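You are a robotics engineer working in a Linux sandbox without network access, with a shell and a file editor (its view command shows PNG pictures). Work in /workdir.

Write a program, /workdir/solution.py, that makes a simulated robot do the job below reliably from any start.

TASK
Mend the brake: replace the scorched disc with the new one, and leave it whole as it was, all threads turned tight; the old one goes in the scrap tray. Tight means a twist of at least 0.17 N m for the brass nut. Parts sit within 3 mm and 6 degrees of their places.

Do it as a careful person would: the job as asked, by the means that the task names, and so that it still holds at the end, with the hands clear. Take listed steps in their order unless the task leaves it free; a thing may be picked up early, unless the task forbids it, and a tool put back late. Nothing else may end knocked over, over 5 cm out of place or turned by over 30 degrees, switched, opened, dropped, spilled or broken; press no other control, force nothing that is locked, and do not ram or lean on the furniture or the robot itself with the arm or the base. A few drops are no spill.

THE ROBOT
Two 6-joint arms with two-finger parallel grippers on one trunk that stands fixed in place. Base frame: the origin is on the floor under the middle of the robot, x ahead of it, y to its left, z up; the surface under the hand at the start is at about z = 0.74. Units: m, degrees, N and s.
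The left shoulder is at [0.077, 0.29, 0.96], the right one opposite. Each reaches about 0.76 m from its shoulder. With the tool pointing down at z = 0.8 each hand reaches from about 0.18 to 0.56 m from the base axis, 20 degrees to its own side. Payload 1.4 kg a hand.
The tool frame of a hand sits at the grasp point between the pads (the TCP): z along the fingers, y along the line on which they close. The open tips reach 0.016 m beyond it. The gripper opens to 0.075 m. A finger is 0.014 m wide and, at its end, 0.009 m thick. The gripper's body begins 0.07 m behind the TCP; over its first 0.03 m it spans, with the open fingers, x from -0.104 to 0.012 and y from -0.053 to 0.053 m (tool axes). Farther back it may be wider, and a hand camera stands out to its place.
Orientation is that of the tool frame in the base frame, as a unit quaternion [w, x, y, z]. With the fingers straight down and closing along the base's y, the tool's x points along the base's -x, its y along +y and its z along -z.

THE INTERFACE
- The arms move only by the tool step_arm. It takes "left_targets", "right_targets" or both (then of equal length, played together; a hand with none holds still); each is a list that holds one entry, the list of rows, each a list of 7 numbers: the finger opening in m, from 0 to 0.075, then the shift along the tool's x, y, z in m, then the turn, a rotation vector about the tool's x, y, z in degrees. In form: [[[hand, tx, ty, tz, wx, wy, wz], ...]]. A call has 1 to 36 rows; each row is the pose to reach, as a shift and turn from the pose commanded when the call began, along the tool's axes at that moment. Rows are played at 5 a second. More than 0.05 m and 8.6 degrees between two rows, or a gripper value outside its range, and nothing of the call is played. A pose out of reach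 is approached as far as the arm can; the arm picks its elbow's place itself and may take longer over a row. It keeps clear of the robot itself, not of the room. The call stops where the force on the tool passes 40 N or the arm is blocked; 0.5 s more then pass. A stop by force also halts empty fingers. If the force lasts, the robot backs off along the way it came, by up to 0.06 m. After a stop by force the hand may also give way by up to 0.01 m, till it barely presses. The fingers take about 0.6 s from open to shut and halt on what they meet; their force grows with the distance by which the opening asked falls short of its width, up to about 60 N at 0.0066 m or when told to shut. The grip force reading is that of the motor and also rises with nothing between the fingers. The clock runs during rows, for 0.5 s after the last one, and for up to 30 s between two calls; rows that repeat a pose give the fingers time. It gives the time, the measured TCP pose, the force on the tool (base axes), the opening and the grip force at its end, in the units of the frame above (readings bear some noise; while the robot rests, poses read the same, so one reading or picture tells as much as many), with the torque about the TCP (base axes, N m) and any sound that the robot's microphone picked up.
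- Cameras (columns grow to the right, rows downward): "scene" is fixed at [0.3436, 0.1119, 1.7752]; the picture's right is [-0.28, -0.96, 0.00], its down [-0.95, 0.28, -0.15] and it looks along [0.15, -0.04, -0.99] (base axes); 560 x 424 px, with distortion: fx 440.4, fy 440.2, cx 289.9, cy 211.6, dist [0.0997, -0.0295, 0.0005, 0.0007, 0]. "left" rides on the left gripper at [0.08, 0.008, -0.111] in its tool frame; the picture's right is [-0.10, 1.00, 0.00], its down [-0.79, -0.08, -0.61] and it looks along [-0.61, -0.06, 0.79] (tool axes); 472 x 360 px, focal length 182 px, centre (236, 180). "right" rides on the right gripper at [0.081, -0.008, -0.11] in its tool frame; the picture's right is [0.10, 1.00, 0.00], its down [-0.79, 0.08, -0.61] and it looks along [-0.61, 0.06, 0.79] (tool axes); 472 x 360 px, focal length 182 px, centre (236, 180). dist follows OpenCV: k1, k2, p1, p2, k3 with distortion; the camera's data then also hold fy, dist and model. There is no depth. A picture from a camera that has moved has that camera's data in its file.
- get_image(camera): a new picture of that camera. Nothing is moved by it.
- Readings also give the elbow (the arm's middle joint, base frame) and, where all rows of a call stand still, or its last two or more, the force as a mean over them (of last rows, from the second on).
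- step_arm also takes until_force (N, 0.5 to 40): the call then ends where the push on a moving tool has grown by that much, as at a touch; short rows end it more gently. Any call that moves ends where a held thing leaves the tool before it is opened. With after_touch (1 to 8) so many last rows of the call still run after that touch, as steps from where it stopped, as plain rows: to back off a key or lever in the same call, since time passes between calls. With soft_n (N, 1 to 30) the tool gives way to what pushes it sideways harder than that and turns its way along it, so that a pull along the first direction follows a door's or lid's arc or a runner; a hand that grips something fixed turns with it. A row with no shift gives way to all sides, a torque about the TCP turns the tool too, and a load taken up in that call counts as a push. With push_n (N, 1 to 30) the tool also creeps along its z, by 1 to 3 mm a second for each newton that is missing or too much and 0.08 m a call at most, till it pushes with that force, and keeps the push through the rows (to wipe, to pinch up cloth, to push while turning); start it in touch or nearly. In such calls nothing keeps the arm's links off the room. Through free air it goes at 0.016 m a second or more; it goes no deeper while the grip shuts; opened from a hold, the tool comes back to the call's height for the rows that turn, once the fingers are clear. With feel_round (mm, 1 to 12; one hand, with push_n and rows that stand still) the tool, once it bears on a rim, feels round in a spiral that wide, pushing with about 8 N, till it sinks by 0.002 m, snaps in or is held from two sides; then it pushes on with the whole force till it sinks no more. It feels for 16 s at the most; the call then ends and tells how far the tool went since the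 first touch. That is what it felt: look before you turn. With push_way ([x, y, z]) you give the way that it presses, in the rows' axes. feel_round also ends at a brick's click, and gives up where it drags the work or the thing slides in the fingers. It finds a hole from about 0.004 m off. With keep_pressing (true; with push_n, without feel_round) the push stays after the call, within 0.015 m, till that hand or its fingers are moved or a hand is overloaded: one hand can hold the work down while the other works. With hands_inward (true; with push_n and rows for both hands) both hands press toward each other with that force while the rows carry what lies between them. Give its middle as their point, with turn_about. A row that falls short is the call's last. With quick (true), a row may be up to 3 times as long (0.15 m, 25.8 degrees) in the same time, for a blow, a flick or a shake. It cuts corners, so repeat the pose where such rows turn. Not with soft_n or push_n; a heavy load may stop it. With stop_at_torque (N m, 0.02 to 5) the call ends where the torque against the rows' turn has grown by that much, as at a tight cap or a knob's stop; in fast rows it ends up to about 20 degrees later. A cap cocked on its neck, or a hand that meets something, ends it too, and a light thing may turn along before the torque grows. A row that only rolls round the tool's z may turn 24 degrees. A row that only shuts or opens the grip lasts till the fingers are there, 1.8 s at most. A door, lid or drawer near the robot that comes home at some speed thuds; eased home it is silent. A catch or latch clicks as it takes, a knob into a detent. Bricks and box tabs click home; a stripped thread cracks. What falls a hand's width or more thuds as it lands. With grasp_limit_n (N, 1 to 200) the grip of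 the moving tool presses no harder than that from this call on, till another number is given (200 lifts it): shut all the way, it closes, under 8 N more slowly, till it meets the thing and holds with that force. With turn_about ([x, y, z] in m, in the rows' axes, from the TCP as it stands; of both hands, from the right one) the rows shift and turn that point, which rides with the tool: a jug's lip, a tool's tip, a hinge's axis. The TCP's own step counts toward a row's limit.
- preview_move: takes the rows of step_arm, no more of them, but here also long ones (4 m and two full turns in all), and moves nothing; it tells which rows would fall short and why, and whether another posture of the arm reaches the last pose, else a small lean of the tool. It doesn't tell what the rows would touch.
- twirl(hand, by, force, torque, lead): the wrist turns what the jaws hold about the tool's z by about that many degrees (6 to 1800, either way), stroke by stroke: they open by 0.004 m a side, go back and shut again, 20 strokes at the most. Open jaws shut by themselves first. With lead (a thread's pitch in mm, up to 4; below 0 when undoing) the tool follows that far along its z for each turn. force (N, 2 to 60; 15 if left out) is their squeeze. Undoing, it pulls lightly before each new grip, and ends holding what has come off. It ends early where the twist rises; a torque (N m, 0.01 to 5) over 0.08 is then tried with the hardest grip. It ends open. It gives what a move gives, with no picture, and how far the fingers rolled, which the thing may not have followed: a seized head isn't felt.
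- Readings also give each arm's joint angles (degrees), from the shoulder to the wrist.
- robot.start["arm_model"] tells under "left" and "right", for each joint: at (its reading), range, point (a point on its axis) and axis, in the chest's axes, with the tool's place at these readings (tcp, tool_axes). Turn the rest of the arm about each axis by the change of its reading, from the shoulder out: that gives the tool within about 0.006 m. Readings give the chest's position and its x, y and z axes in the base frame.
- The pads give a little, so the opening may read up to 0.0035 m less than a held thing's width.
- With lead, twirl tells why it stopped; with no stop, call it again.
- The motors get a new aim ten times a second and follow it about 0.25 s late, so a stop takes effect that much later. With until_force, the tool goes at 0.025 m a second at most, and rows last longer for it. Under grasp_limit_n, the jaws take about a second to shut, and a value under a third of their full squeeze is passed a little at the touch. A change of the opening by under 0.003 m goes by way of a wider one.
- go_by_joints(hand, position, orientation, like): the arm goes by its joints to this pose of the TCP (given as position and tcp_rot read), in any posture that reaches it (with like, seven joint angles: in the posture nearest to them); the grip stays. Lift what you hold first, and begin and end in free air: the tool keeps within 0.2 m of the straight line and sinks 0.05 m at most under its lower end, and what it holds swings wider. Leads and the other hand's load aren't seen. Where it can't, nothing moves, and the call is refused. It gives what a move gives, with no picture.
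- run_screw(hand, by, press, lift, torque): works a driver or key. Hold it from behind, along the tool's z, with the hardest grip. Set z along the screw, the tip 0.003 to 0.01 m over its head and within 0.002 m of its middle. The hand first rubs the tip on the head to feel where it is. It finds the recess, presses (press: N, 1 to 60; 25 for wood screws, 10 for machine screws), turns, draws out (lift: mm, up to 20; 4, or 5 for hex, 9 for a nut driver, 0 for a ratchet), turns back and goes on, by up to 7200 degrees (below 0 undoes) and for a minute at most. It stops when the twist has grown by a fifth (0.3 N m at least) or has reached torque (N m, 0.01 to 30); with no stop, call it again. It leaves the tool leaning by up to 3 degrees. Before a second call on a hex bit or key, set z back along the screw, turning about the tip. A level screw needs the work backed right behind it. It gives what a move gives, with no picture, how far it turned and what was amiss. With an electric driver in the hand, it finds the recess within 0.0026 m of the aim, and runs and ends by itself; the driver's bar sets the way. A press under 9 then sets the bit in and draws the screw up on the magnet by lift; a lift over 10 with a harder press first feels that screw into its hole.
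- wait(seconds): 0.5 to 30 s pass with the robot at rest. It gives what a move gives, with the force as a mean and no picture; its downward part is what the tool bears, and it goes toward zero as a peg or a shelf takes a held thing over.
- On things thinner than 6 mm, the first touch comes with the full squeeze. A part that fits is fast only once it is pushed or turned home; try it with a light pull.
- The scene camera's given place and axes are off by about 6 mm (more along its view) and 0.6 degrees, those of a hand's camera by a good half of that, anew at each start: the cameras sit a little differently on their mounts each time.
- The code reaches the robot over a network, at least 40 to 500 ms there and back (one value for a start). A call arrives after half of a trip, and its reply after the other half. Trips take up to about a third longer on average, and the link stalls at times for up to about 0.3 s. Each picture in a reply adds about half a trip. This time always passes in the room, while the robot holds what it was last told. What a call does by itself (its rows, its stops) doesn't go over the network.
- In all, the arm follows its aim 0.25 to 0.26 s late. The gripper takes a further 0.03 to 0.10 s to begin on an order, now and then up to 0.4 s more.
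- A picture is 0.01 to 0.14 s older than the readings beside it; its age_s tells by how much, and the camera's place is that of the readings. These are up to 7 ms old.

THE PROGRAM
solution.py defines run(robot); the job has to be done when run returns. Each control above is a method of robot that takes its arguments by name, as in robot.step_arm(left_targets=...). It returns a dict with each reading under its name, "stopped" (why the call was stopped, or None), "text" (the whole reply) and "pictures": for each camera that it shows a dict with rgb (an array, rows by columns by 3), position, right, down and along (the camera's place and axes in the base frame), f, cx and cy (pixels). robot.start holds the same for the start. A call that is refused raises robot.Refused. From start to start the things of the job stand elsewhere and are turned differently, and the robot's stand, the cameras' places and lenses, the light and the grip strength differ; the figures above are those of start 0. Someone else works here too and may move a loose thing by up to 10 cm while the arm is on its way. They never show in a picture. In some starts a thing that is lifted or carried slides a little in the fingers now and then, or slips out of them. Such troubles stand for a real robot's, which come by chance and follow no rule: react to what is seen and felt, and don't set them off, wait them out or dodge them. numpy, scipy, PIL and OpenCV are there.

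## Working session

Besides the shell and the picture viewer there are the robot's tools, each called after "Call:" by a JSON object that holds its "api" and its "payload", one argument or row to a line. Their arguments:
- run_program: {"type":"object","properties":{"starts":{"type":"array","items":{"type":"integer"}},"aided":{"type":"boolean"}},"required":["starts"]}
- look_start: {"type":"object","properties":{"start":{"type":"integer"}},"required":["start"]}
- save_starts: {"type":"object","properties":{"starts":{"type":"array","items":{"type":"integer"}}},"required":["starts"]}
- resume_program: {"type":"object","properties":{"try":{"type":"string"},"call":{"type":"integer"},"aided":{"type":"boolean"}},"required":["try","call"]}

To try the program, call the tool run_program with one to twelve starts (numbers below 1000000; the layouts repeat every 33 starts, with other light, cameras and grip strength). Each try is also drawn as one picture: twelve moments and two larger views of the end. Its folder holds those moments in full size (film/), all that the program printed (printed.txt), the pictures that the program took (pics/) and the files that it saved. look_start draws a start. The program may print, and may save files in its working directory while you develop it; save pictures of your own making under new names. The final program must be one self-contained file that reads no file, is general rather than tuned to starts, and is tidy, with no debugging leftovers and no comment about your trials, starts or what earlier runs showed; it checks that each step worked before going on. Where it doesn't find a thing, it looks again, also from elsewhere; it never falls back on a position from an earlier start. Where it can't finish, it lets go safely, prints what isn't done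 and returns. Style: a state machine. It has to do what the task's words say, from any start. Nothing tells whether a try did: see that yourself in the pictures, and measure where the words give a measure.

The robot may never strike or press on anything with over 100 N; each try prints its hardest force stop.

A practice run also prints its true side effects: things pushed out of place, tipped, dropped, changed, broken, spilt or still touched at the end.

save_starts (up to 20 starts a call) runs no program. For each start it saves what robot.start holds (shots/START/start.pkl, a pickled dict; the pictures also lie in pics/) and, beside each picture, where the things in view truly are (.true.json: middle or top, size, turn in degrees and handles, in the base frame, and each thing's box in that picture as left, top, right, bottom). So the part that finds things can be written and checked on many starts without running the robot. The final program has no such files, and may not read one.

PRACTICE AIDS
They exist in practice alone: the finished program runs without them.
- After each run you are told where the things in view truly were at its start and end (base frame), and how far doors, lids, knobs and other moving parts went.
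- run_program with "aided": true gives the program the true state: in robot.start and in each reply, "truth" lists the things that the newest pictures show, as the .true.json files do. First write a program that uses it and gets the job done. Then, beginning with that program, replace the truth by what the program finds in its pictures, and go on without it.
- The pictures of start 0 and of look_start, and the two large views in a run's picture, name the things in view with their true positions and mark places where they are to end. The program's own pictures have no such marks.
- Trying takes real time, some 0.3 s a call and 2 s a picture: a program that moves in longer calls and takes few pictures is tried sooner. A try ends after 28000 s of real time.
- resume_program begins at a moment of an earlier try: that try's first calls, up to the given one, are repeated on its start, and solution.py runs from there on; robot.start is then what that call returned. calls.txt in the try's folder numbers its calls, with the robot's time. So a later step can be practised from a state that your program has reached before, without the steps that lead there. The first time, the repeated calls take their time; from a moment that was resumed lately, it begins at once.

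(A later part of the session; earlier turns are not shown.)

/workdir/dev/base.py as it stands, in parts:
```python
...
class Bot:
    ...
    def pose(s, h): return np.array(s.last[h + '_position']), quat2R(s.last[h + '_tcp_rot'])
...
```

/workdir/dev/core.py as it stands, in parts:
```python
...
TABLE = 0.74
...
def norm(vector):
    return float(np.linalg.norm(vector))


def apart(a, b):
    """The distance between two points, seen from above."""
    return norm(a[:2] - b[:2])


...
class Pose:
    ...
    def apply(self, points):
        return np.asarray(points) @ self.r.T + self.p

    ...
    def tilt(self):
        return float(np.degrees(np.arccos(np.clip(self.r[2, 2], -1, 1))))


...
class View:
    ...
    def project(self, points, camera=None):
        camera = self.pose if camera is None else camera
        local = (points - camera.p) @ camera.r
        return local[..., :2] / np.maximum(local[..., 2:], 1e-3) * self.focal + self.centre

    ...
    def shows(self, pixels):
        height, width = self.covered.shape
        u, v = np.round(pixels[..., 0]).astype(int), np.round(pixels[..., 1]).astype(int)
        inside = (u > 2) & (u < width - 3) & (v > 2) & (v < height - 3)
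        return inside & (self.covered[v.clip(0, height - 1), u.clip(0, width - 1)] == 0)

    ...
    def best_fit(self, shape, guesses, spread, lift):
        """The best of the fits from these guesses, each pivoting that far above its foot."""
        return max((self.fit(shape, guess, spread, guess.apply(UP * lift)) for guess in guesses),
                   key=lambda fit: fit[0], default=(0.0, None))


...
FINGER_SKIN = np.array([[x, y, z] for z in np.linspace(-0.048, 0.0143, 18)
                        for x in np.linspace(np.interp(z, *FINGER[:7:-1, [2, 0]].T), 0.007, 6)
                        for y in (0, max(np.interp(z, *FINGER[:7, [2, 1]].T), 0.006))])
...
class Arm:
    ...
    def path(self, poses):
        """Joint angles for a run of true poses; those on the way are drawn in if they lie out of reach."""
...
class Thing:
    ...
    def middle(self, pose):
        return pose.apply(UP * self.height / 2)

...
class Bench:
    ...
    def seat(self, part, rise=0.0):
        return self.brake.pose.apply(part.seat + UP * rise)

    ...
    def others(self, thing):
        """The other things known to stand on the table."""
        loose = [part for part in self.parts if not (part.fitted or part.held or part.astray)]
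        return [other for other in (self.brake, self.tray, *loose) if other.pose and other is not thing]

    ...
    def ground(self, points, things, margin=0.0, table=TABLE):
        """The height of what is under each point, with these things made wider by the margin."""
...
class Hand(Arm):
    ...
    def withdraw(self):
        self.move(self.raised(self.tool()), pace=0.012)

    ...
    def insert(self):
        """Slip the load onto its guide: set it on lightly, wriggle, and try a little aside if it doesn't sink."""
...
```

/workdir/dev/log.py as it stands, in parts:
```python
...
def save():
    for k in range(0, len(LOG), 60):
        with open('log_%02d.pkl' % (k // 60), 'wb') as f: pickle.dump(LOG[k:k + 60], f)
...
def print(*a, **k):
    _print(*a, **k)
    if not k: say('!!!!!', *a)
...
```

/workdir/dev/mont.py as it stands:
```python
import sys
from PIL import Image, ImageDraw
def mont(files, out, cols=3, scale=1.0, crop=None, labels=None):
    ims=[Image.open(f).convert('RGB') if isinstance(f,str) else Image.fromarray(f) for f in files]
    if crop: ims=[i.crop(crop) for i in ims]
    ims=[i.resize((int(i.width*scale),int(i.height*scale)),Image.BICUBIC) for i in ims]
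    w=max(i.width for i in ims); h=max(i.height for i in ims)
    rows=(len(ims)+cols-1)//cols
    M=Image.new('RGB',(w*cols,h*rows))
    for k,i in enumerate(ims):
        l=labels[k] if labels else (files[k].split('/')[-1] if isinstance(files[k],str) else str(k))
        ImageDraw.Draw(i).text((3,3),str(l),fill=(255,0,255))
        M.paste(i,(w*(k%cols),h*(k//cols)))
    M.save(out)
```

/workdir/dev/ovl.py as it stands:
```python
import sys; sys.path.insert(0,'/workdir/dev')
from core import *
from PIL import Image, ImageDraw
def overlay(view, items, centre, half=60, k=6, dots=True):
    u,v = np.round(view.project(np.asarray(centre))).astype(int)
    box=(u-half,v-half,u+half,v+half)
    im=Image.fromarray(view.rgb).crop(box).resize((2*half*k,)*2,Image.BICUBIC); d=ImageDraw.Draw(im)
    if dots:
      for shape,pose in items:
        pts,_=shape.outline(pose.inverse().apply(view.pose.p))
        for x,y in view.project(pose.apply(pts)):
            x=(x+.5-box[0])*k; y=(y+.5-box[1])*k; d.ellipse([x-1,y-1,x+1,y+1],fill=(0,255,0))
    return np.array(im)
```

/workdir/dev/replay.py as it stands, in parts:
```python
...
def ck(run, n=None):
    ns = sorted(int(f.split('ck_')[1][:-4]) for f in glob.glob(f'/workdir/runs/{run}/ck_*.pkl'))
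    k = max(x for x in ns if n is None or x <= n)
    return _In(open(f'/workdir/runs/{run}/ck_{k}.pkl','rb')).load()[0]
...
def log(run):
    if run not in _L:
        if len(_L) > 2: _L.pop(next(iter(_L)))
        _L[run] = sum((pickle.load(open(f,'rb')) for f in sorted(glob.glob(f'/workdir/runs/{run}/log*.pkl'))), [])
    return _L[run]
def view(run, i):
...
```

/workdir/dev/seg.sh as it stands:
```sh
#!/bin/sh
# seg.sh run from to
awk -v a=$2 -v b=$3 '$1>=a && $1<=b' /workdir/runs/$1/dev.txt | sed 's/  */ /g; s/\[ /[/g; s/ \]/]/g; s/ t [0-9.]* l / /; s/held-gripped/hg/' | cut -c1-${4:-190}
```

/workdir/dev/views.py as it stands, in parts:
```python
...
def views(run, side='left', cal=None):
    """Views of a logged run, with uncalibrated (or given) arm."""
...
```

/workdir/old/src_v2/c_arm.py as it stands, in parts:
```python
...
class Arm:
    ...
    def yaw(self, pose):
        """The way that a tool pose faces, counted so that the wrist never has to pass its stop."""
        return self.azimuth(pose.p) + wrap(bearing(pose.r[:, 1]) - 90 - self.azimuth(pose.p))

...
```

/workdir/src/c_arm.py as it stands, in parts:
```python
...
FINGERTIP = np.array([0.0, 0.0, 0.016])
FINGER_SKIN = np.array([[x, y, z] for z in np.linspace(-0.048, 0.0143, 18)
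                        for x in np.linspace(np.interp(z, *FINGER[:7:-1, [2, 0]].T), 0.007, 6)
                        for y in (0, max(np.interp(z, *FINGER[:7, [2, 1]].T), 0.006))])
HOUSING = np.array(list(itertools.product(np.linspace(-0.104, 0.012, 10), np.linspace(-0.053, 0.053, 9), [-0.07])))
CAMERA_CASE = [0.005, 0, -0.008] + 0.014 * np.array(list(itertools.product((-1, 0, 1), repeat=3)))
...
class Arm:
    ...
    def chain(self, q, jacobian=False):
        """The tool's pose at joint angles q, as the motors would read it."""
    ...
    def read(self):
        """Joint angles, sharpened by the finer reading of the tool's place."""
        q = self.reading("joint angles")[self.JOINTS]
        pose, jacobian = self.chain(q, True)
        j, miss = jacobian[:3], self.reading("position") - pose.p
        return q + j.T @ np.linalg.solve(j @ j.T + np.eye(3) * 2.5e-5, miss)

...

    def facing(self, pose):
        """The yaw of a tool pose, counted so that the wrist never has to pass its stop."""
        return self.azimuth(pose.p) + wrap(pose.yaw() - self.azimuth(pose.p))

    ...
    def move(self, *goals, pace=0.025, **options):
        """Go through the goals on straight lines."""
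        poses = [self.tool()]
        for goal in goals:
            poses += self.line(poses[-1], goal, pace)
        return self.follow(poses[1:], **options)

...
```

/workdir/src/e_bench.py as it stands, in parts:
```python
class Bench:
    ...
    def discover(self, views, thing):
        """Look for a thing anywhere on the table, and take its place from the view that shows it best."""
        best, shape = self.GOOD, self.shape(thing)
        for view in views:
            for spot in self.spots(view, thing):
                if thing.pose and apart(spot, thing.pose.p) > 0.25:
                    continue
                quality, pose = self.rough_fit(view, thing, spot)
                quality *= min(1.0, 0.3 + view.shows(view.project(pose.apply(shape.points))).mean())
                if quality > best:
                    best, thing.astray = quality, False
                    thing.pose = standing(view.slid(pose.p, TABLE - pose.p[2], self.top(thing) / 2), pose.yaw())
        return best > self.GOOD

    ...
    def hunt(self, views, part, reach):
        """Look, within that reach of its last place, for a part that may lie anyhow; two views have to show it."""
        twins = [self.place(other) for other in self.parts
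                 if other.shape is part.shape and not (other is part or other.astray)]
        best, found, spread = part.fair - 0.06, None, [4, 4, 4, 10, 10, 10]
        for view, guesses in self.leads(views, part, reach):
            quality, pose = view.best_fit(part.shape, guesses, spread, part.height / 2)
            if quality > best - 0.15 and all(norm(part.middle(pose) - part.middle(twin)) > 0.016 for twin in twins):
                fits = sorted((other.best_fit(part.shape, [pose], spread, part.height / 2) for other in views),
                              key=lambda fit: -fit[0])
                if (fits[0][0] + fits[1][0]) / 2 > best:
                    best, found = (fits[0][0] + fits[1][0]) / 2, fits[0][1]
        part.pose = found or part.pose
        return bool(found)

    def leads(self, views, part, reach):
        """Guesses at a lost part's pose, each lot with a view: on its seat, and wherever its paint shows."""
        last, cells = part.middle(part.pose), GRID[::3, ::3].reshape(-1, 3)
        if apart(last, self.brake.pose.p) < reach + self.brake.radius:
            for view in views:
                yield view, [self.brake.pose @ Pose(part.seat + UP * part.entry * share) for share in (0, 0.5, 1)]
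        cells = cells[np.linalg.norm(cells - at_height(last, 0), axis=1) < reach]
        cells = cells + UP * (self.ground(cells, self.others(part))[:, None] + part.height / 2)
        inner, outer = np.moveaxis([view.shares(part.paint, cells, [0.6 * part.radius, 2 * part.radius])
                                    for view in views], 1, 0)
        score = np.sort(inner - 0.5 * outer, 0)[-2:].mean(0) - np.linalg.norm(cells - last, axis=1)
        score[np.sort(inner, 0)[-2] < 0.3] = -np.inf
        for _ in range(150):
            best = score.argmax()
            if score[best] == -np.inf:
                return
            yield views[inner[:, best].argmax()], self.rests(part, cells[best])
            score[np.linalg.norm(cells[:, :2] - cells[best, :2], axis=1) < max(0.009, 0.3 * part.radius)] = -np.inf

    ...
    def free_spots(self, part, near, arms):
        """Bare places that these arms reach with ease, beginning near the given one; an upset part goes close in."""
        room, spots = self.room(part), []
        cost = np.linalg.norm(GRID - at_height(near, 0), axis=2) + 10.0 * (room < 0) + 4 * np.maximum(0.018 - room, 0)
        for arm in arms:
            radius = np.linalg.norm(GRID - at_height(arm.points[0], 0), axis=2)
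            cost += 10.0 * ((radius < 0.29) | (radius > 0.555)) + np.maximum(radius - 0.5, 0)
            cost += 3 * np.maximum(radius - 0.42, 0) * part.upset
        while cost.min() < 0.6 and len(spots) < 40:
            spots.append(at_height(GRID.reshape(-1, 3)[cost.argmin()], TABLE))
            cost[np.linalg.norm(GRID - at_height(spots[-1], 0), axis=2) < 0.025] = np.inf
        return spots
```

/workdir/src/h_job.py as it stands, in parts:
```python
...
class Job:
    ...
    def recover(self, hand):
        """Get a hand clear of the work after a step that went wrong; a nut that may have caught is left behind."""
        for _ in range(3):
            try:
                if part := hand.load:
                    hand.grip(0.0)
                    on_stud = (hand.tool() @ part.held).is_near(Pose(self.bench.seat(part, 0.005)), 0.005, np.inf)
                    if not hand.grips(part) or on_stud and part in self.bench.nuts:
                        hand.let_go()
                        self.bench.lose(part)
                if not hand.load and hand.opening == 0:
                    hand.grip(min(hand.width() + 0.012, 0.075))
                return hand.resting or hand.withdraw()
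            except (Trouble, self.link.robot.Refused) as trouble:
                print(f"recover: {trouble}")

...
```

```bash
cd /workdir; dev/seg.sh 019_start222 0 200 170
```

```text
0 case 018_start222 lost 2.376305461424017
1 grip<recover<main [477.5 176.7 860.7] y22 F [-4.5, 2.1, -0.2] Mz -0.06 op 0.0001 29.9 
2 grip<let_go<recover [477.7 176.9 860.8] y22 F [-5.1, 1.7, -1.0] Mz -0.05 op 0.0361 0.1 
3 withdraw<recover [479.4 171. 862.7] y26 [1.8 -5.9 1.9 -0.9 -0.3 3.7] F [-6.3, 1.8, -0.7] Mz -0.05 op 0.0361 0.0 
3 ===== hunt nut real 253
4 views_round<hunt [482.3 169.1 953.4] y-12 [5.2 -9.7 -3.9 0.2 0.5 4.4] F [1.2, -0.3, -1.6] Mz 0.03 op 0.075 0.1 
5 truth D 693 56 744 y-101 | P 505 110 788 y-90 | N 544 110 798 y-90 | N 485 143 798 y-90 | N 443 39 752 y-64 t90 | B 505 110 767 y-90 | T 620 -67 754 y-103
6 views_round<hunt [480.2 172.1 859.4] y64 [0.7 -1.6 2.1 -0.1 -0.2 -0.2] F [-0.2, 0.0, 1.2] Mz -0.05 op 0.075 0.0 
8 views_round<hunt [477.8 178.3 858.] y-16 [0.6 -0.5 0.7 -0.1 -0.1 0.3] F [5.6, -1.9, -0.2] Mz 0.02 op 0.075 0.0 
10 views_round<hunt [481. 182.3 857.] y-96 [-0.9 0.3 -0.3 0.1 0.2 0.4] F [-6.3, 0.4, -1.1] Mz 0.02 op 0.075 0.1 
11 hunt nut True 4 views 43 fits [0.64 0.65 0.65 0.69 0.7 0.75] 429.3 41.0 750.8 y-153.6 t90.1
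12 views_round<hunt [425.1 43.3 957.9] y-35 [-0.6 -0.2 0.6 0.3 -0.2 0.] F [-6.0, 4.1, -2.0] Mz -0.05 op 0.075 0.2 
14 views_round<hunt [427.5 37.5 858.] y45 [1.3 -0.3 0.7 -0.1 -0. -0.1] F [-4.4, 3.3, 0.9] Mz -0.09 op 0.075 0.2 
16 views_round<hunt [425.5 43.1 857.2] y-35 [-0.2 -0.4 -0.1 0.4 0.1 0.] F [5.5, -4.8, 0.7] Mz 0.09 op 0.075 0.0 
18 views_round<hunt [430.9 45.8 857.5] y-115 [-0.3 0.8 0.2 0.2 -0.2 0.1] F [-6.8, 3.4, -0.8] Mz 0.02 op 0.075 0.1 
19 hunt nut True 4 views 10 fits [0.6 0.62 0.67 0.68 0.77 0.79] 429.9 42.6 750.3 y-153.0 t87.8
19 regain nut upset True fitted False
19 ===== stand_up nut real 290
19 stance left [30. 4.] awk 42
19 stance left [30. 4.] awk 42
20 take<pass_on [445.9 51. 787.4] y30 [-0.6 0. -1.6 0.2 0.4 -0.] F [-0.3, -0.8, 1.0] Mz -0.04 op 0.0359 0.1 
21 see nut ok q [0.73] 430.0 40.8 751.5 y-153.0 t87.6
21 stance left [30. 4.] awk 42
22 take<pass_on [447.7 49.6 773.1] y30 [1. 0.4 0.9 -0. -0.3 0.] F [1.4, 0.9, 1.7] Mz -0.04 op 0.0359 0.1 
23 see nut ok q [0.65] 430.1 40.5 751.6 y-152.9 t87.0
24 take<pass_on [446.5 49.8 768.5] y30 [-0.2 0.8 8. 0.1 0. 0.] F [-0.6, 0.0, 6.7] Mz 0.0 op 0.036 0.3 
25 trim<take [446.5 49.7 768.5] y30 [-0.2 0.7 7.9 0.1 0. 0.1] F [-0.3, -0.2, 7.1] Mz 0.0 op 0.036 0.9 
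26 trim<take [446.4 49.8 768.2] y30 [-0.3 0.8 7.6 0.1 0. -0.] F [0.5, 0.5, 8.2] Mz 0.07 op 0.036 0.2 
27 see nut ok q [0.71] 429.7 39.9 752.8 y-152.6 t93.0
28 grip<take<pass_on [444.7 51.7 768.] y30 F [-2.0, 3.3, 8.1] Mz 0.08 op 0.0226 29.7 
29 take<pass_on [445.1 51.9 778.7] y30 [0.3 0.2 -1.3 -0. -0.1 0.] F [1.1, 0.0, -2.8] Mz 0.02 op 0.0226 29.8 
30 withdraw<take [445.1 51.5 850.3] y30 [0. -0.4 -3. 0.1 0.2 -0.1] F [0.7, -0.7, -2.7] Mz 0.03 op 0.0226 29.2 
31 truth N 440 40 832 y-62 t90
31 load nut q [0.71 0.72] 427.6 41.9 833.7 y-150.8 t93.5 hg [-0.7 -0.8 -1.5 -0.1 0.5 2.]
31 landing [0.472 0.25 0.74] yaw -7 pitch 14 tilt 83
32 put<park [470.2 250.5 804.3] y-7 [-5.5 1. -5.7 -0. 0.9 0.2] F [-1.4, -0.4, 0.1] Mz 0.02 op 0.0226 29.6 
33 truth N 470 244 789 y-102 t81
33 load nut q [0.72 0.71] 453.1 252.7 784.8 y-187.7 t83.9 hg [-1. -0.3 -1.6 -0.2 -0. 1.6]
33 landing [0.472 0.25 0.74] yaw -7 pitch 10 tilt 87
34 set_down<put [477.7 250. 773.3] y-7 [0.5 0.6 -2.4 0.1 -0.1 0.2] F [-4.8, 0.7, 0.5] Mz 0.03 op 0.0226 29.3 
35 trim<set_down [477.7 248.6 774.7] y-7 [0.4 -0.8 -0.9 -0.3 -0. 0.1] F [-0.2, 0.0, -2.6] Mz 0.06 op 0.0226 29.3 
36 set_down<put [478.3 248.9 767.3] y-7 [1. -0.5 -0.4 -0.1 -0.4 0.1] F [-0.3, 1.2, 4.2] Mz 0.0 op 0.0226 29.3 
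37 grip<let_go<set_down [477.5 249.1 766.4] y-7 F [-1.4, 0.5, 2.5] Mz 0.0 op 0.0366 0.1 
38 set_down<put [477.9 249.2 800.6] y-7 [0.4 0.1 -0.8 -0. -0.4 0.] F [-0.1, -0.4, -2.0] Mz 0.04 op 0.0366 0.0 
39 grip<set_down<put [477.5 249.5 800.7] y-7 F [-0.4, 0.5, -2.5] Mz 0.03 op 0.0435 0.1 
39 ===== hunt nut real 349
40 views_round<hunt [468.4 249.3 956.5] y-7 [-0.3 -0.7 -0.8 -0.2 -0.2 -0.1] F [-1.4, 0.7, -2.7] Mz 0.04 op 0.0743 0.2 
41 truth N 478 241 752 y-98 t90
42 views_round<hunt [472.8 244.7 857.4] y73 [1. -0.5 0.1 -0.1 -0.3 -0.] F [-4.9, 0.3, -0.3] Mz -0.02 op 0.0743 0.0 
44 views_round<hunt [469.2 248.7 856.9] y-7 [0.4 -1.3 -0.4 -0.2 -0.2 -0.] F [4.1, -2.0, -0.2] Mz 0.07 op 0.0743 0.1 
46 views_round<hunt [472.6 253.6 856.] y-87 [-0.3 -0.3 -1.3 -0.1 0.1 -0.1] F [-5.2, -0.6, -1.2] Mz 0.02 op 0.0743 0.1 
47 hunt nut True 4 views 62 fits [0.52 0.55 0.55 0.57 0.57 0.58] 499.4 246.1 749.8 y-5.1 t92.0
47 regain nut upset True fitted False
47 ===== stand_up nut real 369
47 stance left [-7. 48.] awk 2
47 stance left [-7. 48.] awk 2
48 take<pass_on [468.9 249.9 784.] y-7 [-1.1 0.8 -2.6 0.2 0.2 0.2] F [0.6, 1.2, 1.7] Mz -0.06 op 0.0363 0.0 
49 truth O 505 110 774 y-90
49 see nut ok q [0.7] 499.8 245.9 750.3 y-6.7 t92.9
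49 stance left [-7. 48.] awk 3
50 take<pass_on [468.7 249.1 765.3] y-7 [-1.8 -0.3 -3.5 -0. 0.5 -0.1] F [-0.6, -0.1, 2.6] Mz 0.06 op 0.0363 0.1 
51 see nut ok q [0.7] 501.5 245.4 749.7 y-7.1 t90.2
52 take<pass_on [471.7 249.7 755.4] y-7 [-0.4 0.7 -1.6 0.1 0.1 0.1] F [-3.4, 0.7, 3.1] Mz -0.03 op 0.0363 0.0 
53 see nut ok q [0.74] 502.0 246.0 748.0 y-6.7 t85.6
54 grip<take<pass_on [472.6 250.2 755.7] y-7 F [-4.1, -0.2, 1.9] Mz 0.01 op 0.0229 29.5 
55 take<pass_on [472.7 250. 766.3] y-7 [0.1 -0.2 -1.3 -0. 0.1 -0.1] F [-0.7, -1.0, -4.8] Mz 0.0 op 0.0229 29.8 
56 withdraw<take [471.4 250.9 841.7] y-7 [-1.2 0.9 -1.7 0. 0.2 -0.] F [-1.3, 0.1, -3.7] Mz 0.04 op 0.0229 29.5 
57 truth N 477 242 838 y-98 t90
57 load nut q [0.65 0.69] 501.5 247.2 834.0 y-6.9 t85.0 hg [0.6 -0.3 0.1 0. 0.2 -0.1]
57 landing [0.472 0.25 0.74] yaw 73 pitch -37 tilt 0
58 put<park [472.3 255.3 805.9] y73 [-1.1 0.5 -4.9 0.2 0.5 -0.1] F [0.3, 0.0, 1.6] Mz -0.04 op 0.0229 30.2 
59 truth N 475 241 803 y-1 t172
59 load nut q [0.71 0.73] 470.9 248.7 772.3 y73.5 t0.5 hg [0.5 -1.8 -3.4 -0.9 -0.7 0.]
59 landing [0.472 0.25 0.74] yaw 73 pitch -37 tilt 0
60 set_down<put [475. 256.8 777.7] y73 [1.5 0.5 -1.9 -0.1 -0.3 -0.1] F [-6.6, -2.2, 0.9] Mz -0.01 op 0.0229 29.9 
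61 set_down<put [475.4 257. 770.9] y73 [1.9 0.7 -0.7 0. -0.6 -0.1] F [0.6, -0.3, 1.9] Mz -0.01 op 0.0229 29.9 
62 grip<let_go<set_down [474.7 256.8 770.] y73 F [-2.4, -1.5, 2.5] Mz -0.01 op 0.0356 0.1 
63 set_down<put [478.4 257.5 808.5] y73 [3.7 0.7 3.4 0.2 -1. 0.] F [0.9, -1.0, -1.8] Mz -0.04 op 0.0356 0.0 
64 grip<set_down<put [478.2 257.5 808.7] y73 F [0.5, 0.0, -2.2] Mz -0.03 op 0.0438 0.0 
65 truth N 479 245 753 y-1 t180
65 see nut FAILED q [0.46 0.48 0.45 0.29 0.29 0.48 0.46] 474.1 250.7 740.0 y73.5 t0.0
65 !!!!! stand_up: the nut is not where it was
66 withdraw<recover [479.4 257.7 844.4] y73 [1.2 0.2 1.5 0.1 -0.5 -0.] F [0.3, 0.3, -2.2] Mz -0.04 op 0.0438 0.0 
66 ===== hunt nut real 407
67 views_round<hunt [470.2 250.6 959.8] y-7 [0.4 -0.6 2.5 -0.1 -0.5 0.3] F [6.2, 0.2, 2.4] Mz 0.04 op 0.0745 0.0 
69 views_round<hunt [473.9 246.9 858.8] y73 [1.1 0.5 1.5 -0.1 -0.5 -0.] F [-0.2, -0.4, 1.6] Mz -0.05 op 0.0745 0.1 
71 views_round<hunt [470.6 250.1 858.5] y-7 [0.8 -1.1 1.2 -0.2 -0.2 0.1] F [5.9, -1.1, 0.4] Mz 0.05 op 0.0745 0.1 
73 views_round<hunt [473.7 254.7 857.5] y-87 [-0.2 -0.4 0.2 -0. -0. 0.1] F [-4.3, -0.7, -1.3] Mz 0.04 op 0.0745 0.1 
74 hunt nut True 4 views 28 fits [0.62 0.63 0.68 0.68 0.78 0.83] 472.7 252.7 765.2 y0.4 t177.4
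74 regain nut upset True fitted False
74 ===== stand_up nut real 427
74 stance left [-7. 48.] awk 90
74 stance left [-7. 48.] awk 90
75 take<pass_on [463. 255. 786.6] y-6 [-0.2 0.3 -0.6 0.2 0.1 0.1] F [0.7, 0.8, 2.3] Mz -0.06 op 0.0358 0.0 
76 see nut ok q [0.72] 473.5 253.0 763.3 y0.3 t177.5
76 stance left [-6. 48.] awk 92
77 take<pass_on [463.8 254. 766.5] y-7 [-0.8 -0.1 -0.8 0. 0.3 -0.1] F [-3.1, 0.2, 2.5] Mz -0.02 op 0.0358 0.1 
78 see nut ok q [0.71] 474.3 252.1 763.7 y0.3 t178.0
79 take<pass_on [465.6 253.4 755.2] y-6 [0.4 0.3 -0.6 0. 0.1 0.1] F [-2.9, 2.1, 2.5] Mz -0.05 op 0.0358 0.1 
80 see nut ok q [0.65] 475.5 252.3 763.5 y0.3 t178.0
81 grip<take<pass_on [466.1 253.2 755.4] y-6 F [-2.3, 1.7, 2.4] Mz -0.03 op 0.0229 32.0 
82 take<pass_on [466. 253.2 766.8] y-6 [-0.1 0. -0.6 0. 0.1 -0.] F [0.9, 0.3, -3.8] Mz -0.05 op 0.0229 32.2 
83 withdraw<take [466.4 253.2 843.1] y-6 [0.4 0. -0.1 -0. -0.1 0.] F [-0.2, 0.4, -3.1] Mz -0.01 op 0.0229 31.8 
84 truth N 479 244 841 y-1 t180
84 load nut q [0.66 0.67] 475.9 251.9 851.6 y0.3 t177.1 hg [0.1 -0.2 0.4 1.1 0.4 -0.]
84 landing [0.37 0.294 0.74] yaw -1 pitch -34 tilt 96
85 put<park [375.8 294. 798.3] y-1 [2.6 0.1 -4.3 -0. -0.5 -0.3] F [-5.7, -0.2, 0.8] Mz 0.06 op 0.0229 32.5 
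86 truth D 693 56 744 y-101 | N 379 286 787 y31 t99
86 load nut q [0.8 0.8] 385.8 293.8 791.4 y-0.4 t98.1 hg [0.6 0.1 1.2 -0.1 -1.5 0.4]
86 landing [0.372 0.294 0.74] yaw -1 pitch -34 tilt 98
87 set_down<put [376.6 293.3 765.7] y-1 [1.7 -0.6 -2.5 -0.1 -0.3 -0.1] F [-6.0, 0.2, 1.4] Mz -0.03 op 0.0229 32.1 
88 trim<set_down [377.6 293.9 768.] y-1 [2.7 -0. -0.2 0. -0.7 -0.2] F [7.4, -0.1, -1.9] Mz 0.0 op 0.0229 31.8 
89 set_down<put [376.4 293.5 764.3] y-1 [1.5 -0.5 4.1 -0.1 -0.4 -0.1] F [-3.3, -1.2, 5.3] Mz -0.04 op 0.0229 32.3 
90 grip<let_go<set_down [375.1 294.3 762.5] y-1 F [-2.2, -0.7, 4.3] Mz -0.11 op 0.0358 0.0 
91 set_down<put [379.3 293.6 799.9] y-1 [4.2 -0.8 2.3 -0.2 -1.1 0.1] F [0.2, -0.7, -2.2] Mz -0.02 op 0.0358 0.0 
92 grip<set_down<put [379.6 293.6 800.9] y-1 F [-2.3, -1.2, -2.6] Mz -0.03 op 0.0438 0.2 
92 ===== hunt nut real 460
93 views_round<hunt [369.4 294.3 959.8] y-1 [0.2 0.7 2.5 -0.2 -0.4 0.1] F [3.1, 1.0, 2.0] Mz -0.08 op 0.0749 0.1 
94 truth P 505 110 788 y-90 | N 544 110 798 y-90 | N 386 282 751 y124 t71
95 views_round<hunt [373. 289.7 857.9] y79 [0.2 0.5 0.6 -0.1 -0.3 -0.] F [0.3, 1.1, 1.7] Mz -0.05 op 0.0749 0.0 
96 truth N 485 143 798 y-90 | B 505 110 767 y-90
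97 views_round<hunt [370.4 292.3 858.2] y-1 [1.2 -1.3 0.9 -0.2 -0.3 -0.1] F [4.1, -0.5, -0.2] Mz 0.05 op 0.0749 0.2 
98 truth T 620 -67 754 y-103
99 views_round<hunt [372.5 297.8 857.1] y-81 [-0.4 -0. -0.2 0.2 0.1 0.3] F [-4.3, -0.7, -0.7] Mz 0.05 op 0.0749 0.1 
100 hunt nut True 4 views 26 fits [0.69 0.7 0.75 0.76 0.78 0.79] 390.8 291.6 743.0 y3.5 t71.1
100 regain nut upset True fitted False
100 ===== stand_up nut real 475
100 stance left [4. 32.] awk 0
100 stance left [4. 32.] awk 0
101 take<pass_on [363.9 290.7 787.5] y3 [-1.1 0.9 -0.6 0. 0.4 -0.1] F [0.9, 1.4, 2.4] Mz -0.08 op 0.0358 0.2 
102 see nut ok q [0.72] 390.4 290.0 742.3 y3.5 t66.8
102 stance left [3. 32.] awk 0
103 take<pass_on [365.7 288.4 770.3] y3 [0.6 -0. -0.5 0. 0. 0.1] F [0.5, 0.1, 3.0] Mz -0.02 op 0.0358 0.1 
104 see nut ok q [0.82] 391.4 289.7 741.9 y3.2 t66.7
105 take<pass_on [365.3 288.5 758.] y3 [-0.8 0.3 -0.4 0.1 -0. 0.1] F [-0.2, 1.2, 2.1] Mz -0.06 op 0.0358 0.1 
106 see nut ok q [0.86] 392.1 290.1 742.1 y3.9 t67.7
107 grip<take<pass_on [364.9 288.5 757.8] y3 F [-0.2, 0.5, 3.3] Mz -0.06 op 0.0224 31.1 
108 take<pass_on [365.7 288.1 770.2] y4 [0.8 -0.4 0.3 0.1 -0.2 0.] F [-1.8, 1.6, -3.9] Mz -0.01 op 0.0224 30.9 
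109 withdraw<take [364.7 288.3 845.6] y4 [-1. 0.2 -1.4 -0.1 -0.1 0.] F [0.0, 0.7, -3.5] Mz -0.01 op 0.0226 32.2 
110 truth N 385 282 839 y122 t70
110 load nut q [0.85 0.85] 392.0 290.0 829.8 y3.3 t69.1 hg [0. -0.2 -0.2 -0.2 -1.1 -0.6]
110 landing [0.472 0.25 0.74] yaw 73 pitch -37 tilt 0
111 >> step_arm stopped in row 13 (left hand): the held thing left the tool; the commanded pose is now the measured one
111 !!!!! stand_up: the left arm was stopped: stopped in row 13 (left hand): the held thing left the tool; the commanded pose is now the measured one
112 grip<recover<attempt [413.8 255.7 854.] y37 F [5.1, 0.5, -0.4] Mz 0.03 op 0.0 38.8 
113 grip<let_go<recover [413.6 256. 853.9] y36 F [3.6, 0.6, -0.4] Mz 0.05 op 0.036 0.0 
114 withdraw<recover [415.4 256.1 853.7] y36 [1.8 0.1 -0.3 0.1 -0.5 -0.2] F [4.2, 1.2, -0.9] Mz 0.03 op 0.036 0.1 
114 ===== hunt nut real 499
115 views_round<hunt [420.7 257.3 961.4] y-8 [-2.9 -0.3 4.1 1.4 -2.8 -1.4] F [4.8, 0.4, 2.1] Mz 0.04 op 0.0749 0.0 
116 truth N 420 249 751 y128 t71
117 views_round<hunt [423.8 252.8 842.7] y73 [-3. -0.1 -14.6 0.1 0.4 -0.3] F [-1.0, -0.4, 1.2] Mz -0.03 op 0.0749 0.0 
119 views_round<hunt [422.6 257.3 854.5] y-7 [-1.1 -0.3 -2.8 -0.1 0.5 0.1] F [0.2, -0.2, -2.3] Mz 0.02 op 0.0749 0.0 
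121 views_round<hunt [425.9 261.7 853.6] y-86 [-1.9 0.2 -3.7 0.3 0.5 0.1] F [-5.2, -1.1, -0.4] Mz 0.09 op 0.0749 0.1 
122 hunt nut True 4 views 23 fits [0.52 0.74 0.76 0.77 0.78 0.83] 402.4 254.5 743.7 y-160.4 t71.3
122 regain nut upset True fitted False
122 ===== stand_up nut real 516
122 stance left [17. -20.] awk 1
122 stance left [17. -20.] awk 1
123 take<pass_on [423.8 263.1 785.8] y17 [-1.5 0.9 -3.2 0.1 0.8 -0.1] F [0.3, 0.5, 1.1] Mz -0.06 op 0.0357 0.1 
124 see nut ok q [0.64] 401.6 252.1 744.0 y-163.0 t77.3
124 stance left [17. -20.] awk 7
125 take<pass_on [424.1 259.4 766.4] y17 [-1.2 0.3 -2.8 -0.1 0.6 -0.1] F [-1.0, 1.2, 2.2] Mz -0.08 op 0.0357 0.1 
126 see nut ok q [0.69] 402.4 251.5 743.6 y-161.0 t76.3
127 take<pass_on [425.7 259.5 758.] y17 [-0.1 0.4 0.8 0.1 0.1 -0.3] F [2.9, 0.8, 4.6] Mz -0.08 op 0.0357 0.1 
128 see nut ok q [0.76] 402.8 251.7 744.2 y-161.2 t75.3
129 grip<take<pass_on [424.9 260.8 758.] y17 F [0.6, 1.1, 4.8] Mz -0.03 op 0.0228 32.5 
130 take<pass_on [428. 260.5 767.7] y17 [3.1 -0.3 -2.3 -0.1 -0.7 0.] F [-0.6, 0.2, -1.6] Mz -0.03 op 0.0228 32.4 
131 withdraw<take [423.4 260.8 844.2] y16 [0.9 -0.3 -2.5 -0.1 -0.6 -0.2] F [-0.9, -0.4, -2.7] Mz 0.08 op 0.0228 31.9 
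132 truth N 418 250 836 y132 t71
132 load nut q [0.74 0.74] 400.9 253.5 829.6 y-161.4 t74.2 hg [-0.1 -0.3 -0.4 0. 0. -0.1]
132 landing [0.472 0.25 0.74] yaw -7 pitch 55 tilt 0
133 put<park [457.1 252.1 798.1] y-7 [-7.4 1.3 -8.6 0.5 1.9 -0.] F [0.6, 0.5, 1.2] Mz 0.03 op 0.0228 32.1 
134 truth N 465 244 787 y137 t1 | O 505 110 774 y-90
134 load nut q [0.71 0.77] 462.0 251.7 771.7 y-184.7 t0.9 hg [-1.4 -0.1 0.3 0.2 -1.3 -0.]
134 landing [0.472 0.25 0.74] yaw -7 pitch 54 tilt 0
135 set_down<put [462.2 250.2 767.2] y-7 [-4.6 -0.5 -5.1 0. 1.3 -0.2] F [-2.9, -0.5, 2.2] Mz -0.01 op 0.0228 32.3 
136 trim<set_down [465. 250.7 769.9] y-7 [-1.8 0. -2.4 -0. 0.7 -0.1] F [-0.9, -0.8, -3.4] Mz -0.03 op 0.0228 32.5 
137 set_down<put [467.1 250.6 764.1] y-7 [0.3 -0.1 -0.2 -0. 0. 0.] F [-3.2, 0.8, 4.4] Mz -0.04 op 0.0228 31.9 
138 grip<let_go<set_down [467.6 250.7 763.9] y-7 F [-3.0, 0.6, 2.5] Mz -0.03 op 0.0359 0.0 
139 set_down<put [470.9 250.3 803.5] y-7 [3.3 -0.4 4.6 -0.2 -1. 0.1] F [-1.2, 0.8, -2.7] Mz -0.05 op 0.0359 0.0 
140 grip<set_down<put [471.1 250.5 803.6] y-7 F [-0.9, 0.4, -3.4] Mz -0.1 op 0.0438 0.1 
141 truth N 475 242 753 y137
141 see nut ok q [0.79] 469.9 250.3 738.5 y-184.6 t0.2
141 QUIT before unscrew
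```

```bash
cd /workdir; export OMP_NUM_THREADS=1; cat > /tmp/a.py <<'E'
import sys, re; sys.path.insert(0,'/workdir/dev')
from replay import *
from PIL import Image
run='019_start222'; J=ck(run,19); B=J.bench; v=view(run,27); T=v.tool; H=J.left; part=[n for n in B.nuts if n.upset][0]
finger = FINGER_SKIN + [0, part.opening / 2, 0]
P=np.vstack([finger, finger*[1,-1,1], H.bulk]); W=T.apply(P)
for m in (0,.005,.01):
    g=B.ground(W,B.others(part),m); c=W[:,2]-g; c[g==TABLE]=1
    for k in np.argsort(c)[:3]: print(m,P[k]*1000,W[k]*1000,'clear %.1f'%(c[k]*1000),g[k])
print(B.brake.pose.p,[ (B.seat(n),n.fitted) for n in B.nuts])
Image.fromarray(v.rgb).resize((944,720),Image.LANCZOS).save('/tmp/a.png')
E
python3 /tmp/a.py; ls runs/019_start222/film
```

```text
0 [-41.9659  33.9    -37.0059] [462.9555  97.6656 808.0869] clear 23.1 0.785
0 [-44.5961  18.     -40.6706] [472.9262  85.0488 811.9026] clear 26.9 0.785
0 [-44.5961  33.9    -40.6706] [465.0121  98.8392 811.9263] clear 26.9 0.785
0.005 [-36.7056  31.6641 -29.6765] [459.9552  93.379  800.4048] clear 15.4 0.785
0.005 [-39.3358  18.     -33.3412] [468.813   82.7015 804.2238] clear 19.2 0.785
0.005 [-39.3358  33.2033 -33.3412] [461.2457  95.8876 804.2465] clear 19.2 0.785
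0.01 [-29.6363  26.9834 -18.6824] [456.8257  86.2061 788.9371] clear 3.9 0.785
0.01 [-31.9173  18.     -22.3471] [463.0516  79.4148 792.7387] clear 7.7 0.785
0.01 [-31.9173  28.5592 -22.3471] [457.7958  88.5731 792.7544] clear 7.8 0.785
[0.5022 0.12   0.7412] [(array([0.4829, 0.0858, 0.7859]), False), (array([0.4823, 0.1534, 0.7863]), True), (array([0.5411, 0.1202, 0.7863]), True)]
00_0s.png
01_30s.png
02_53s.png
03_80s.png
04_112s.png
05_135s.png
06_181s.png
07_216s.png
08_278s.png
09_355s.png
10_418s.png
11_495s.png
```

View /tmp/a.png

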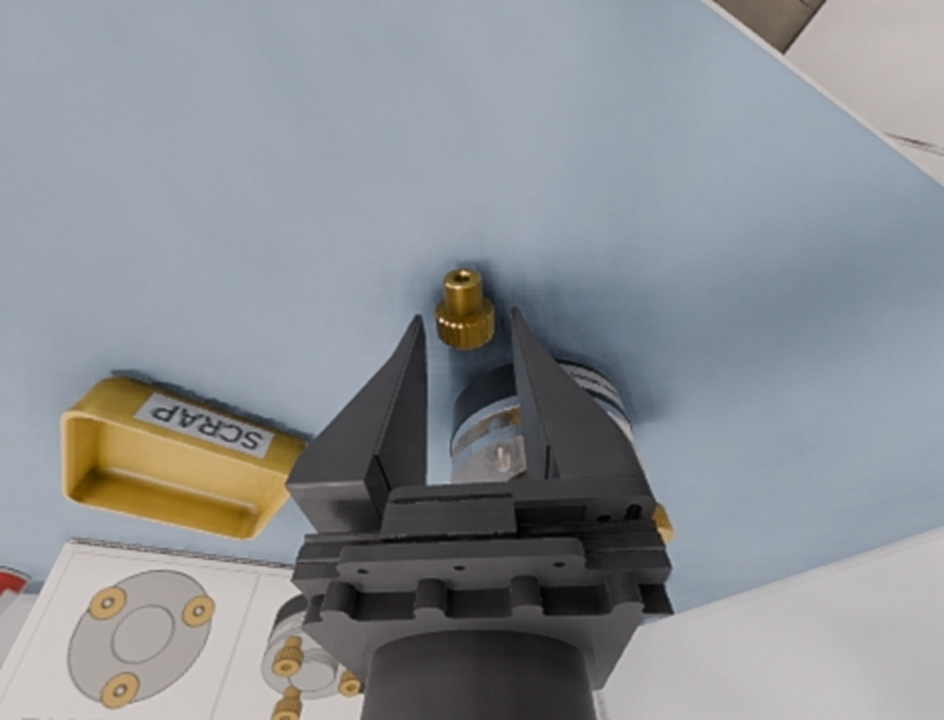

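```bash
cd /workdir; export OMP_NUM_THREADS=1; cat > /tmp/a.py <<'E'
import sys, re; sys.path.insert(0,'/workdir/dev')
from replay import *
L=log('019_start222')
for i in (20,22,24,25,26,28,29,30):
    o=L[i][2]; print(i,o['left_position'],o['left_wrist_force'],o['left_moment'],o['left_joint angles'],o['left_elbow'])
print(L[26][2]['text'])
E
python3 /tmp/a.py; python3 -c "
from PIL import Image
a=Image.open('/workdir/runs/019_start222/film.png'); print(a.size)"; ls runs/019_start222/pics | head -30 | tr '\n' ' '
```

```text
20 [0.4497, 0.0426, 0.7888] [-0.3, -0.8, 1.0] [0.08, -0.01, -0.04] [29.2, 55.3, 0.0, 66.9, 55.6, 91.5, 62.8] [0.2676, 0.1833, 1.1087]
22 [0.4499, 0.0392, 0.7746] [1.4, 0.9, 1.7] [0.02, 0.08, -0.04] [29.6, 56.4, 0.0, 68.2, 52.5, 91.7, 62.8] [0.2703, 0.1801, 1.1055]
24 [0.4487, 0.0393, 0.7698] [-0.6, 0.0, 6.7] [0.28, -0.04, 0.0] [29.6, 56.9, 0.0, 68.3, 52.2, 91.6, 62.8] [0.2694, 0.1789, 1.1035]
25 [0.4487, 0.0392, 0.7697] [-0.3, -0.2, 7.1] [0.32, -0.07, 0.0] [29.6, 56.9, 0.0, 68.3, 52.2, 91.6, 62.9] [0.2694, 0.1789, 1.1035]
26 [0.4486, 0.0393, 0.7696] [0.5, 0.5, 8.2] [0.28, -0.06, 0.07] [29.6, 57.0, 0.0, 68.3, 52.2, 91.6, 62.8] [0.2694, 0.1789, 1.1035]
28 [0.4469, 0.0413, 0.7693] [-2.0, 3.3, 8.1] [0.19, -0.13, 0.08] [29.6, 57.0, 0.0, 68.3, 52.7, 91.9, 62.7] [0.2694, 0.1789, 1.1035]
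29 [0.4474, 0.0415, 0.78] [1.1, 0.0, -2.8] [0.03, -0.06, 0.02] [29.6, 55.9, 0.0, 67.8, 54.2, 91.9, 62.7] [0.2652, 0.1846, 1.111]
30 [0.4474, 0.0409, 0.8519] [0.7, -0.7, -2.7] [0.0, -0.03, 0.03] [29.6, 51.5, 0.0, 59.3, 67.3, 91.9, 62.6] [0.2589, 0.1866, 1.1253]
clock: 266.9
left_position: [0.4486, 0.0393, 0.7696]
left_tcp_rot: [0.025, -0.285, 0.958, -0.006]
left_wrist_force: [0.5, 0.5, 8.2]
left_mean force: [-0.28, 0.68, 7.25]
left_moment: [0.28, -0.06, 0.07]
left_opening: 0.036
left_finger_force: 0.2
left_joint angles: [29.6, 57.0, 0.0, 68.3, 52.2, 91.6, 62.8]
left_elbow: [0.2694, 0.1789, 1.1035]
right_position: [0.2222, -0.4182, 0.9826]
right_tcp_rot: [-0.006, 0.301, 0.954, -0.004]
right_wrist_force: [-0.7, 0.6, 0.0]
right_mean force: [-0.42, -0.19, -0.02]
right_moment: [0.0, -0.02, -0.01]
right_opening: 0.0747
right_finger_force: 0.1
right_joint angles: [-35.5, -5.5, 0.0, 109.4, 76.7, 90.6, -0.5]
right_elbow: [0.056, -0.2978, 1.2254]
left joints allow a turn about the tool's z of: [190.0, -50.0]
chest position: [-0.0002, -0.0001, 0.9601]
chest axes: [[1.0, 0.0, 0.0001], [0.0, 1.0, 0.0], [-0.0001, 0.0, 1.0]]
(1280, 1000)
111_left.json 111_left.png 117_left.json 117_left.png 119_left.json 119_left.png 121_left.json 121_left.png 124_left.json 124_left.png 126_left.json 126_left.png 129_left.json 129_left.png 131_left.json 131_left.png 133_left.json 133_left.png 136_left.json 136_left.png 138_left.json 138_left.png 142_left.json 142_left.png 146_left.json 146_left.png 149_left.json 149_left.png 157_left.json 157_left.png 
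```

```bash
cd /workdir; export OMP_NUM_THREADS=1; cat > /tmp/a.py <<'E'
import sys, re; sys.path.insert(0,'/workdir/dev')
from replay import *
L=log('019_start222')
for i in (60,61,62,63,87,88,89,90,91,125,127,129,130,136,137,138,139):
    o=L[i][2]; print(i,o['left_position'],o['left_wrist_force'],o['left_moment'])
E
python3 /tmp/a.py; cat > /tmp/a.py <<'E'
import sys, re; sys.path.insert(0,'/workdir/dev')
from replay import *
from PIL import Image
run='019_start222'
ims=[]
for i in (41,43,45,47,49,59):
    v=view(run,i); c=v.project(np.array([.478,.25,.755 if i<59 else .79])).astype(int); x,y=np.clip(c[0],50,420),np.clip(c[1],50,310)
    ims.append(cv2.resize(v.rgb[y-50:y+50,x-50:x+50],None,fx=3,fy=3,interpolation=cv2.INTER_CUBIC))
Image.fromarray(np.vstack([np.hstack(ims[:3]),np.hstack(ims[3:])])).save('/tmp/a.png')
E
python3 /tmp/a.py
```

```text
60 [0.4832, 0.2543, 0.7806] [-6.6, -2.2, 0.9] [-0.07, 0.01, -0.01]
61 [0.4837, 0.2545, 0.7738] [0.6, -0.3, 1.9] [-0.02, 0.0, -0.01]
62 [0.4829, 0.2542, 0.7729] [-2.4, -1.5, 2.5] [-0.02, -0.01, -0.01]
63 [0.4868, 0.255, 0.8117] [0.9, -1.0, -1.8] [-0.05, -0.05, -0.04]
87 [0.3803, 0.2861, 0.764] [-6.0, 0.2, 1.4] [-0.01, 0.03, -0.03]
88 [0.3813, 0.2867, 0.7665] [7.4, -0.1, -1.9] [-0.09, -0.03, 0.0]
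89 [0.3802, 0.2863, 0.7627] [-3.3, -1.2, 5.3] [0.04, -0.07, -0.04]
90 [0.3787, 0.287, 0.7608] [-2.2, -0.7, 4.3] [0.09, -0.13, -0.11]
91 [0.3831, 0.2862, 0.7986] [0.2, -0.7, -2.2] [0.03, -0.06, -0.02]
125 [0.4293, 0.2506, 0.7666] [-1.0, 1.2, 2.2] [0.03, 0.09, -0.08]
127 [0.4308, 0.2508, 0.7581] [2.9, 0.8, 4.6] [0.07, 0.0, -0.08]
129 [0.43, 0.252, 0.758] [0.6, 1.1, 4.8] [0.02, -0.04, -0.03]
130 [0.4333, 0.2517, 0.7676] [-0.6, 0.2, -1.6] [-0.03, -0.04, -0.03]
136 [0.4702, 0.243, 0.7728] [-0.9, -0.8, -3.4] [0.01, 0.05, -0.03]
137 [0.472, 0.2429, 0.7671] [-3.2, 0.8, 4.4] [0.03, 0.1, -0.04]
138 [0.4725, 0.243, 0.7669] [-3.0, 0.6, 2.5] [0.01, 0.09, -0.03]
139 [0.4762, 0.2426, 0.807] [-1.2, 0.8, -2.7] [0.05, -0.08, -0.05]
```

View /tmp/a.png

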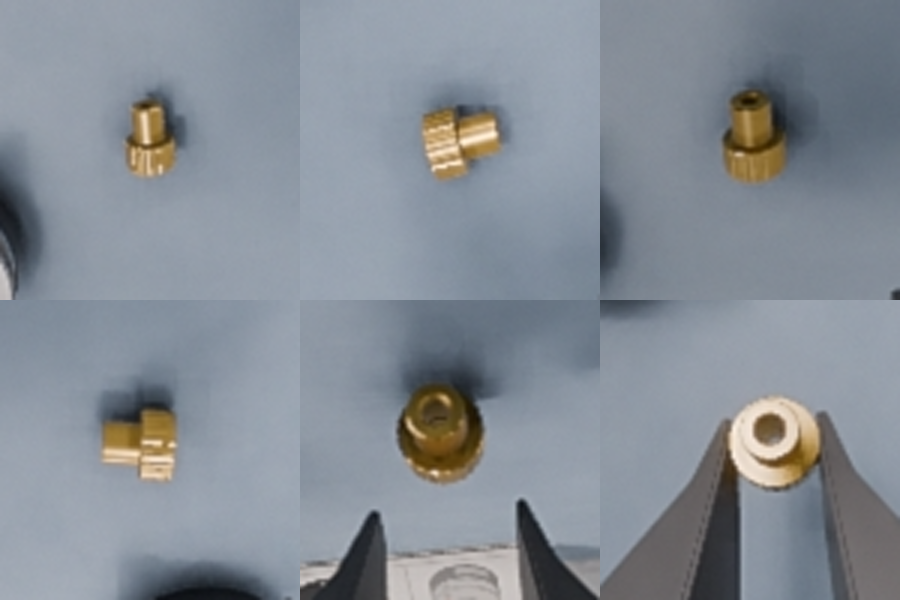

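```bash
cd /workdir; cat > /tmp/ed.py <<'E'
import sys; sys.path.insert(0,'/workdir/dev'); from sub import sub
def between(a,b): i=s.index(a); return s[i:s.index(b,i)]
s=open('/workdir/src/c_arm.py').read()
sub('c_arm.py',(between('FINGER_SKIN =','HOUSING ='),'''FINGER_HULL = np.array([[-48, -27, -10, 5, 14.3], [-62, -47, -36, -14, -5], [20, 17, 10, 6, 6]]) / 1000
FINGER_SKIN = np.array([[x, y, z] for z in np.linspace(-0.048, 0.0143, 18)
                        for x in np.linspace(np.interp(z, FINGER_HULL[0], FINGER_HULL[1]), 0.007, 8)
                        for y in (0, np.interp(z, FINGER_HULL[0], FINGER_HULL[2]))])
'''),
('''    def facing(self''','''    def limber(self):
        """Move every joint a little, upward, to learn where its aim lies after a stop."""
        way = np.where(self.chain(self.q, True)[1][2] > 0, 1, -1)
        self.move(self.chain(self.q + self.offsets + 2.5 * way), pace=0.015)

    def facing(self'''))
s=open('/workdir/src/e_bench.py').read()
sub('e_bench.py',(between('        best, found, spread = part.fair','        part.pose = found'),'''        best, found, spread = part.fair - 0.12, None, [4, 4, 4, 10, 10, 10]
        for guesses, view in itertools.product(self.leads(views, part, reach), views):
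            if best > part.fair + 0.08 and apart(part.middle(guesses[0]), part.middle(found)) > 0.02:
                continue
            quality, pose = view.best_fit(part.shape, guesses, spread, part.height / 2)
            if quality > best - 0.1 and all(norm(part.middle(pose) - part.middle(twin)) > 0.016 for twin in twins):
                qualities, poses = zip(*(other.best_fit(part.shape, [pose], spread, part.height / 2) for other in views))
                quality = np.average(sorted(qualities), weights=[1, 2, 4, 4][-len(views):])
                if quality > best:
                    best, found = quality, poses[np.argmax(qualities)]
'''),
('Guesses at a lost part\'s pose, each lot with a view: on its seat, and wherever its paint shows.','Lots of guesses at a lost part\'s pose: on its seat, and wherever its paint shows.'),
('''            for view in views:
                yield view, [self.brake''','''            yield [self.brake'''),
('yield views[inner[:, best].argmax()], self.rests','yield self.rests'),
('radius - 0.42, 0)','radius - 0.4, 0)'))
sub('h_job.py',('''                return hand.resting or hand.withdraw()
''','''                if not hand.resting:
                    hand.withdraw()
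                    hand.limber()
                return
'''))
E
python3 /tmp/ed.py; dev/build.sh dev/log.py dev/x_res.py; cat > /tmp/a.py <<'E'
import sys, re, time; sys.path.insert(0,'/workdir/dev')
from replay import *
run='019_start222'
for n,ii in ((3,(5,7,9,11)),(39,(41,43,45,47)),(66,(68,70,72,74)),(92,(94,96,98,100)),(114,(116,118,120,122))):
    J=ck(run,n); B=J.bench; part=[p for p in B.parts if p.astray][0]; t=time.time()
    r=B.hunt([view(run,i) for i in ii],part,.2); print(r,part.pose.p,'%.0f %.0f'%(part.pose.yaw(),part.pose.tilt()),'%.1fs'%(time.time()-t))
E
OMP_NUM_THREADS=1 python3 /tmp/a.py
```

```text
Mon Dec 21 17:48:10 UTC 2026
True [0.4292 0.0389 0.7485] -154 90 5.5s
True [0.4598 0.2506 0.7477] -185 88 3.8s
True [0.4726 0.2515 0.7654] 0 177 3.9s
True [0.3908 0.2908 0.7427] 3 71 3.3s
True [0.4025 0.2552 0.744 ] -161 70 3.9s
```

Call:
{"api": "resume_program", "payload": {
  "try": "018_start211",
  "call": 255,
  "aided": true
}}

```text
start 211: the program ran to its end; ended at 1166 s after 92 calls; force stops 0; side effects: none; picture: runs/020_start211/film.png
truly, at the start (base frame, m): new disc middle [0.446, 0.166, 0.744], turned -5.0 degrees; end plate middle [0.555, 0.16, 0.788], turned -90.0 degrees; brass nut middle [0.594, 0.16, 0.798], turned -90.0 degrees; brass nut middle [0.536, 0.194, 0.798], turned -90.0 degrees; brass nut middle [0.536, 0.126, 0.798], turned -90.0 degrees; scrap tray top [0.498, -0.026, 0.744], turned 106.0 degrees; scrap tray middle [0.498, -0.026, 0.754], turned 106.0 degrees; brake body middle [0.555, 0.16, 0.767], turned -90.0 degrees; door lever middle [0.189, 0.622, 1.021], turned to -0.0 degrees (shut 0.0, open 40.0)
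truly, at the end (base frame, m): new disc middle [0.446, 0.166, 0.744], turned -5.0 degrees; end plate middle [0.555, 0.159, 0.788], turned -90.0 degrees; brass nut middle [0.62, 0.136, 0.751], turned 53.0 degrees; scrap tray top [0.498, -0.026, 0.744], turned 106.0 degrees; brake body middle [0.555, 0.16, 0.767], turned -90.0 degrees; brake leaflet middle [0.803, 0.05, 0.873], turned -97.0 degrees; scrap tray middle [0.498, -0.026, 0.754], turned 106.0 degrees; steel cycloid disc middle [0.484, -0.399, 0.744], turned -55.0 degrees; bronze cycloid disc middle [0.485, -0.499, 0.744], turned -75.0 degrees; output flange middle [0.585, -0.38, 0.769], turned -80.0 degrees; eccentric cam middle [0.575, -0.45, 0.744], turned 20.0 degrees; eccentric cam middle [0.575, -0.51, 0.744], turned -50.0 degrees
truly, parts that move: door lever turns from 0 (shut) to 40 (open) degrees: -0 at the start, -0 to -0 on the way, -0 at the end
stand_up: the nut is not where it was
stand_up: the nut is not where it was
stand_up: the nut is not where it was
stand_up: the nut is not where it was
stand_up: the nut is not where it was
stand_up: the nut is not where it was
```

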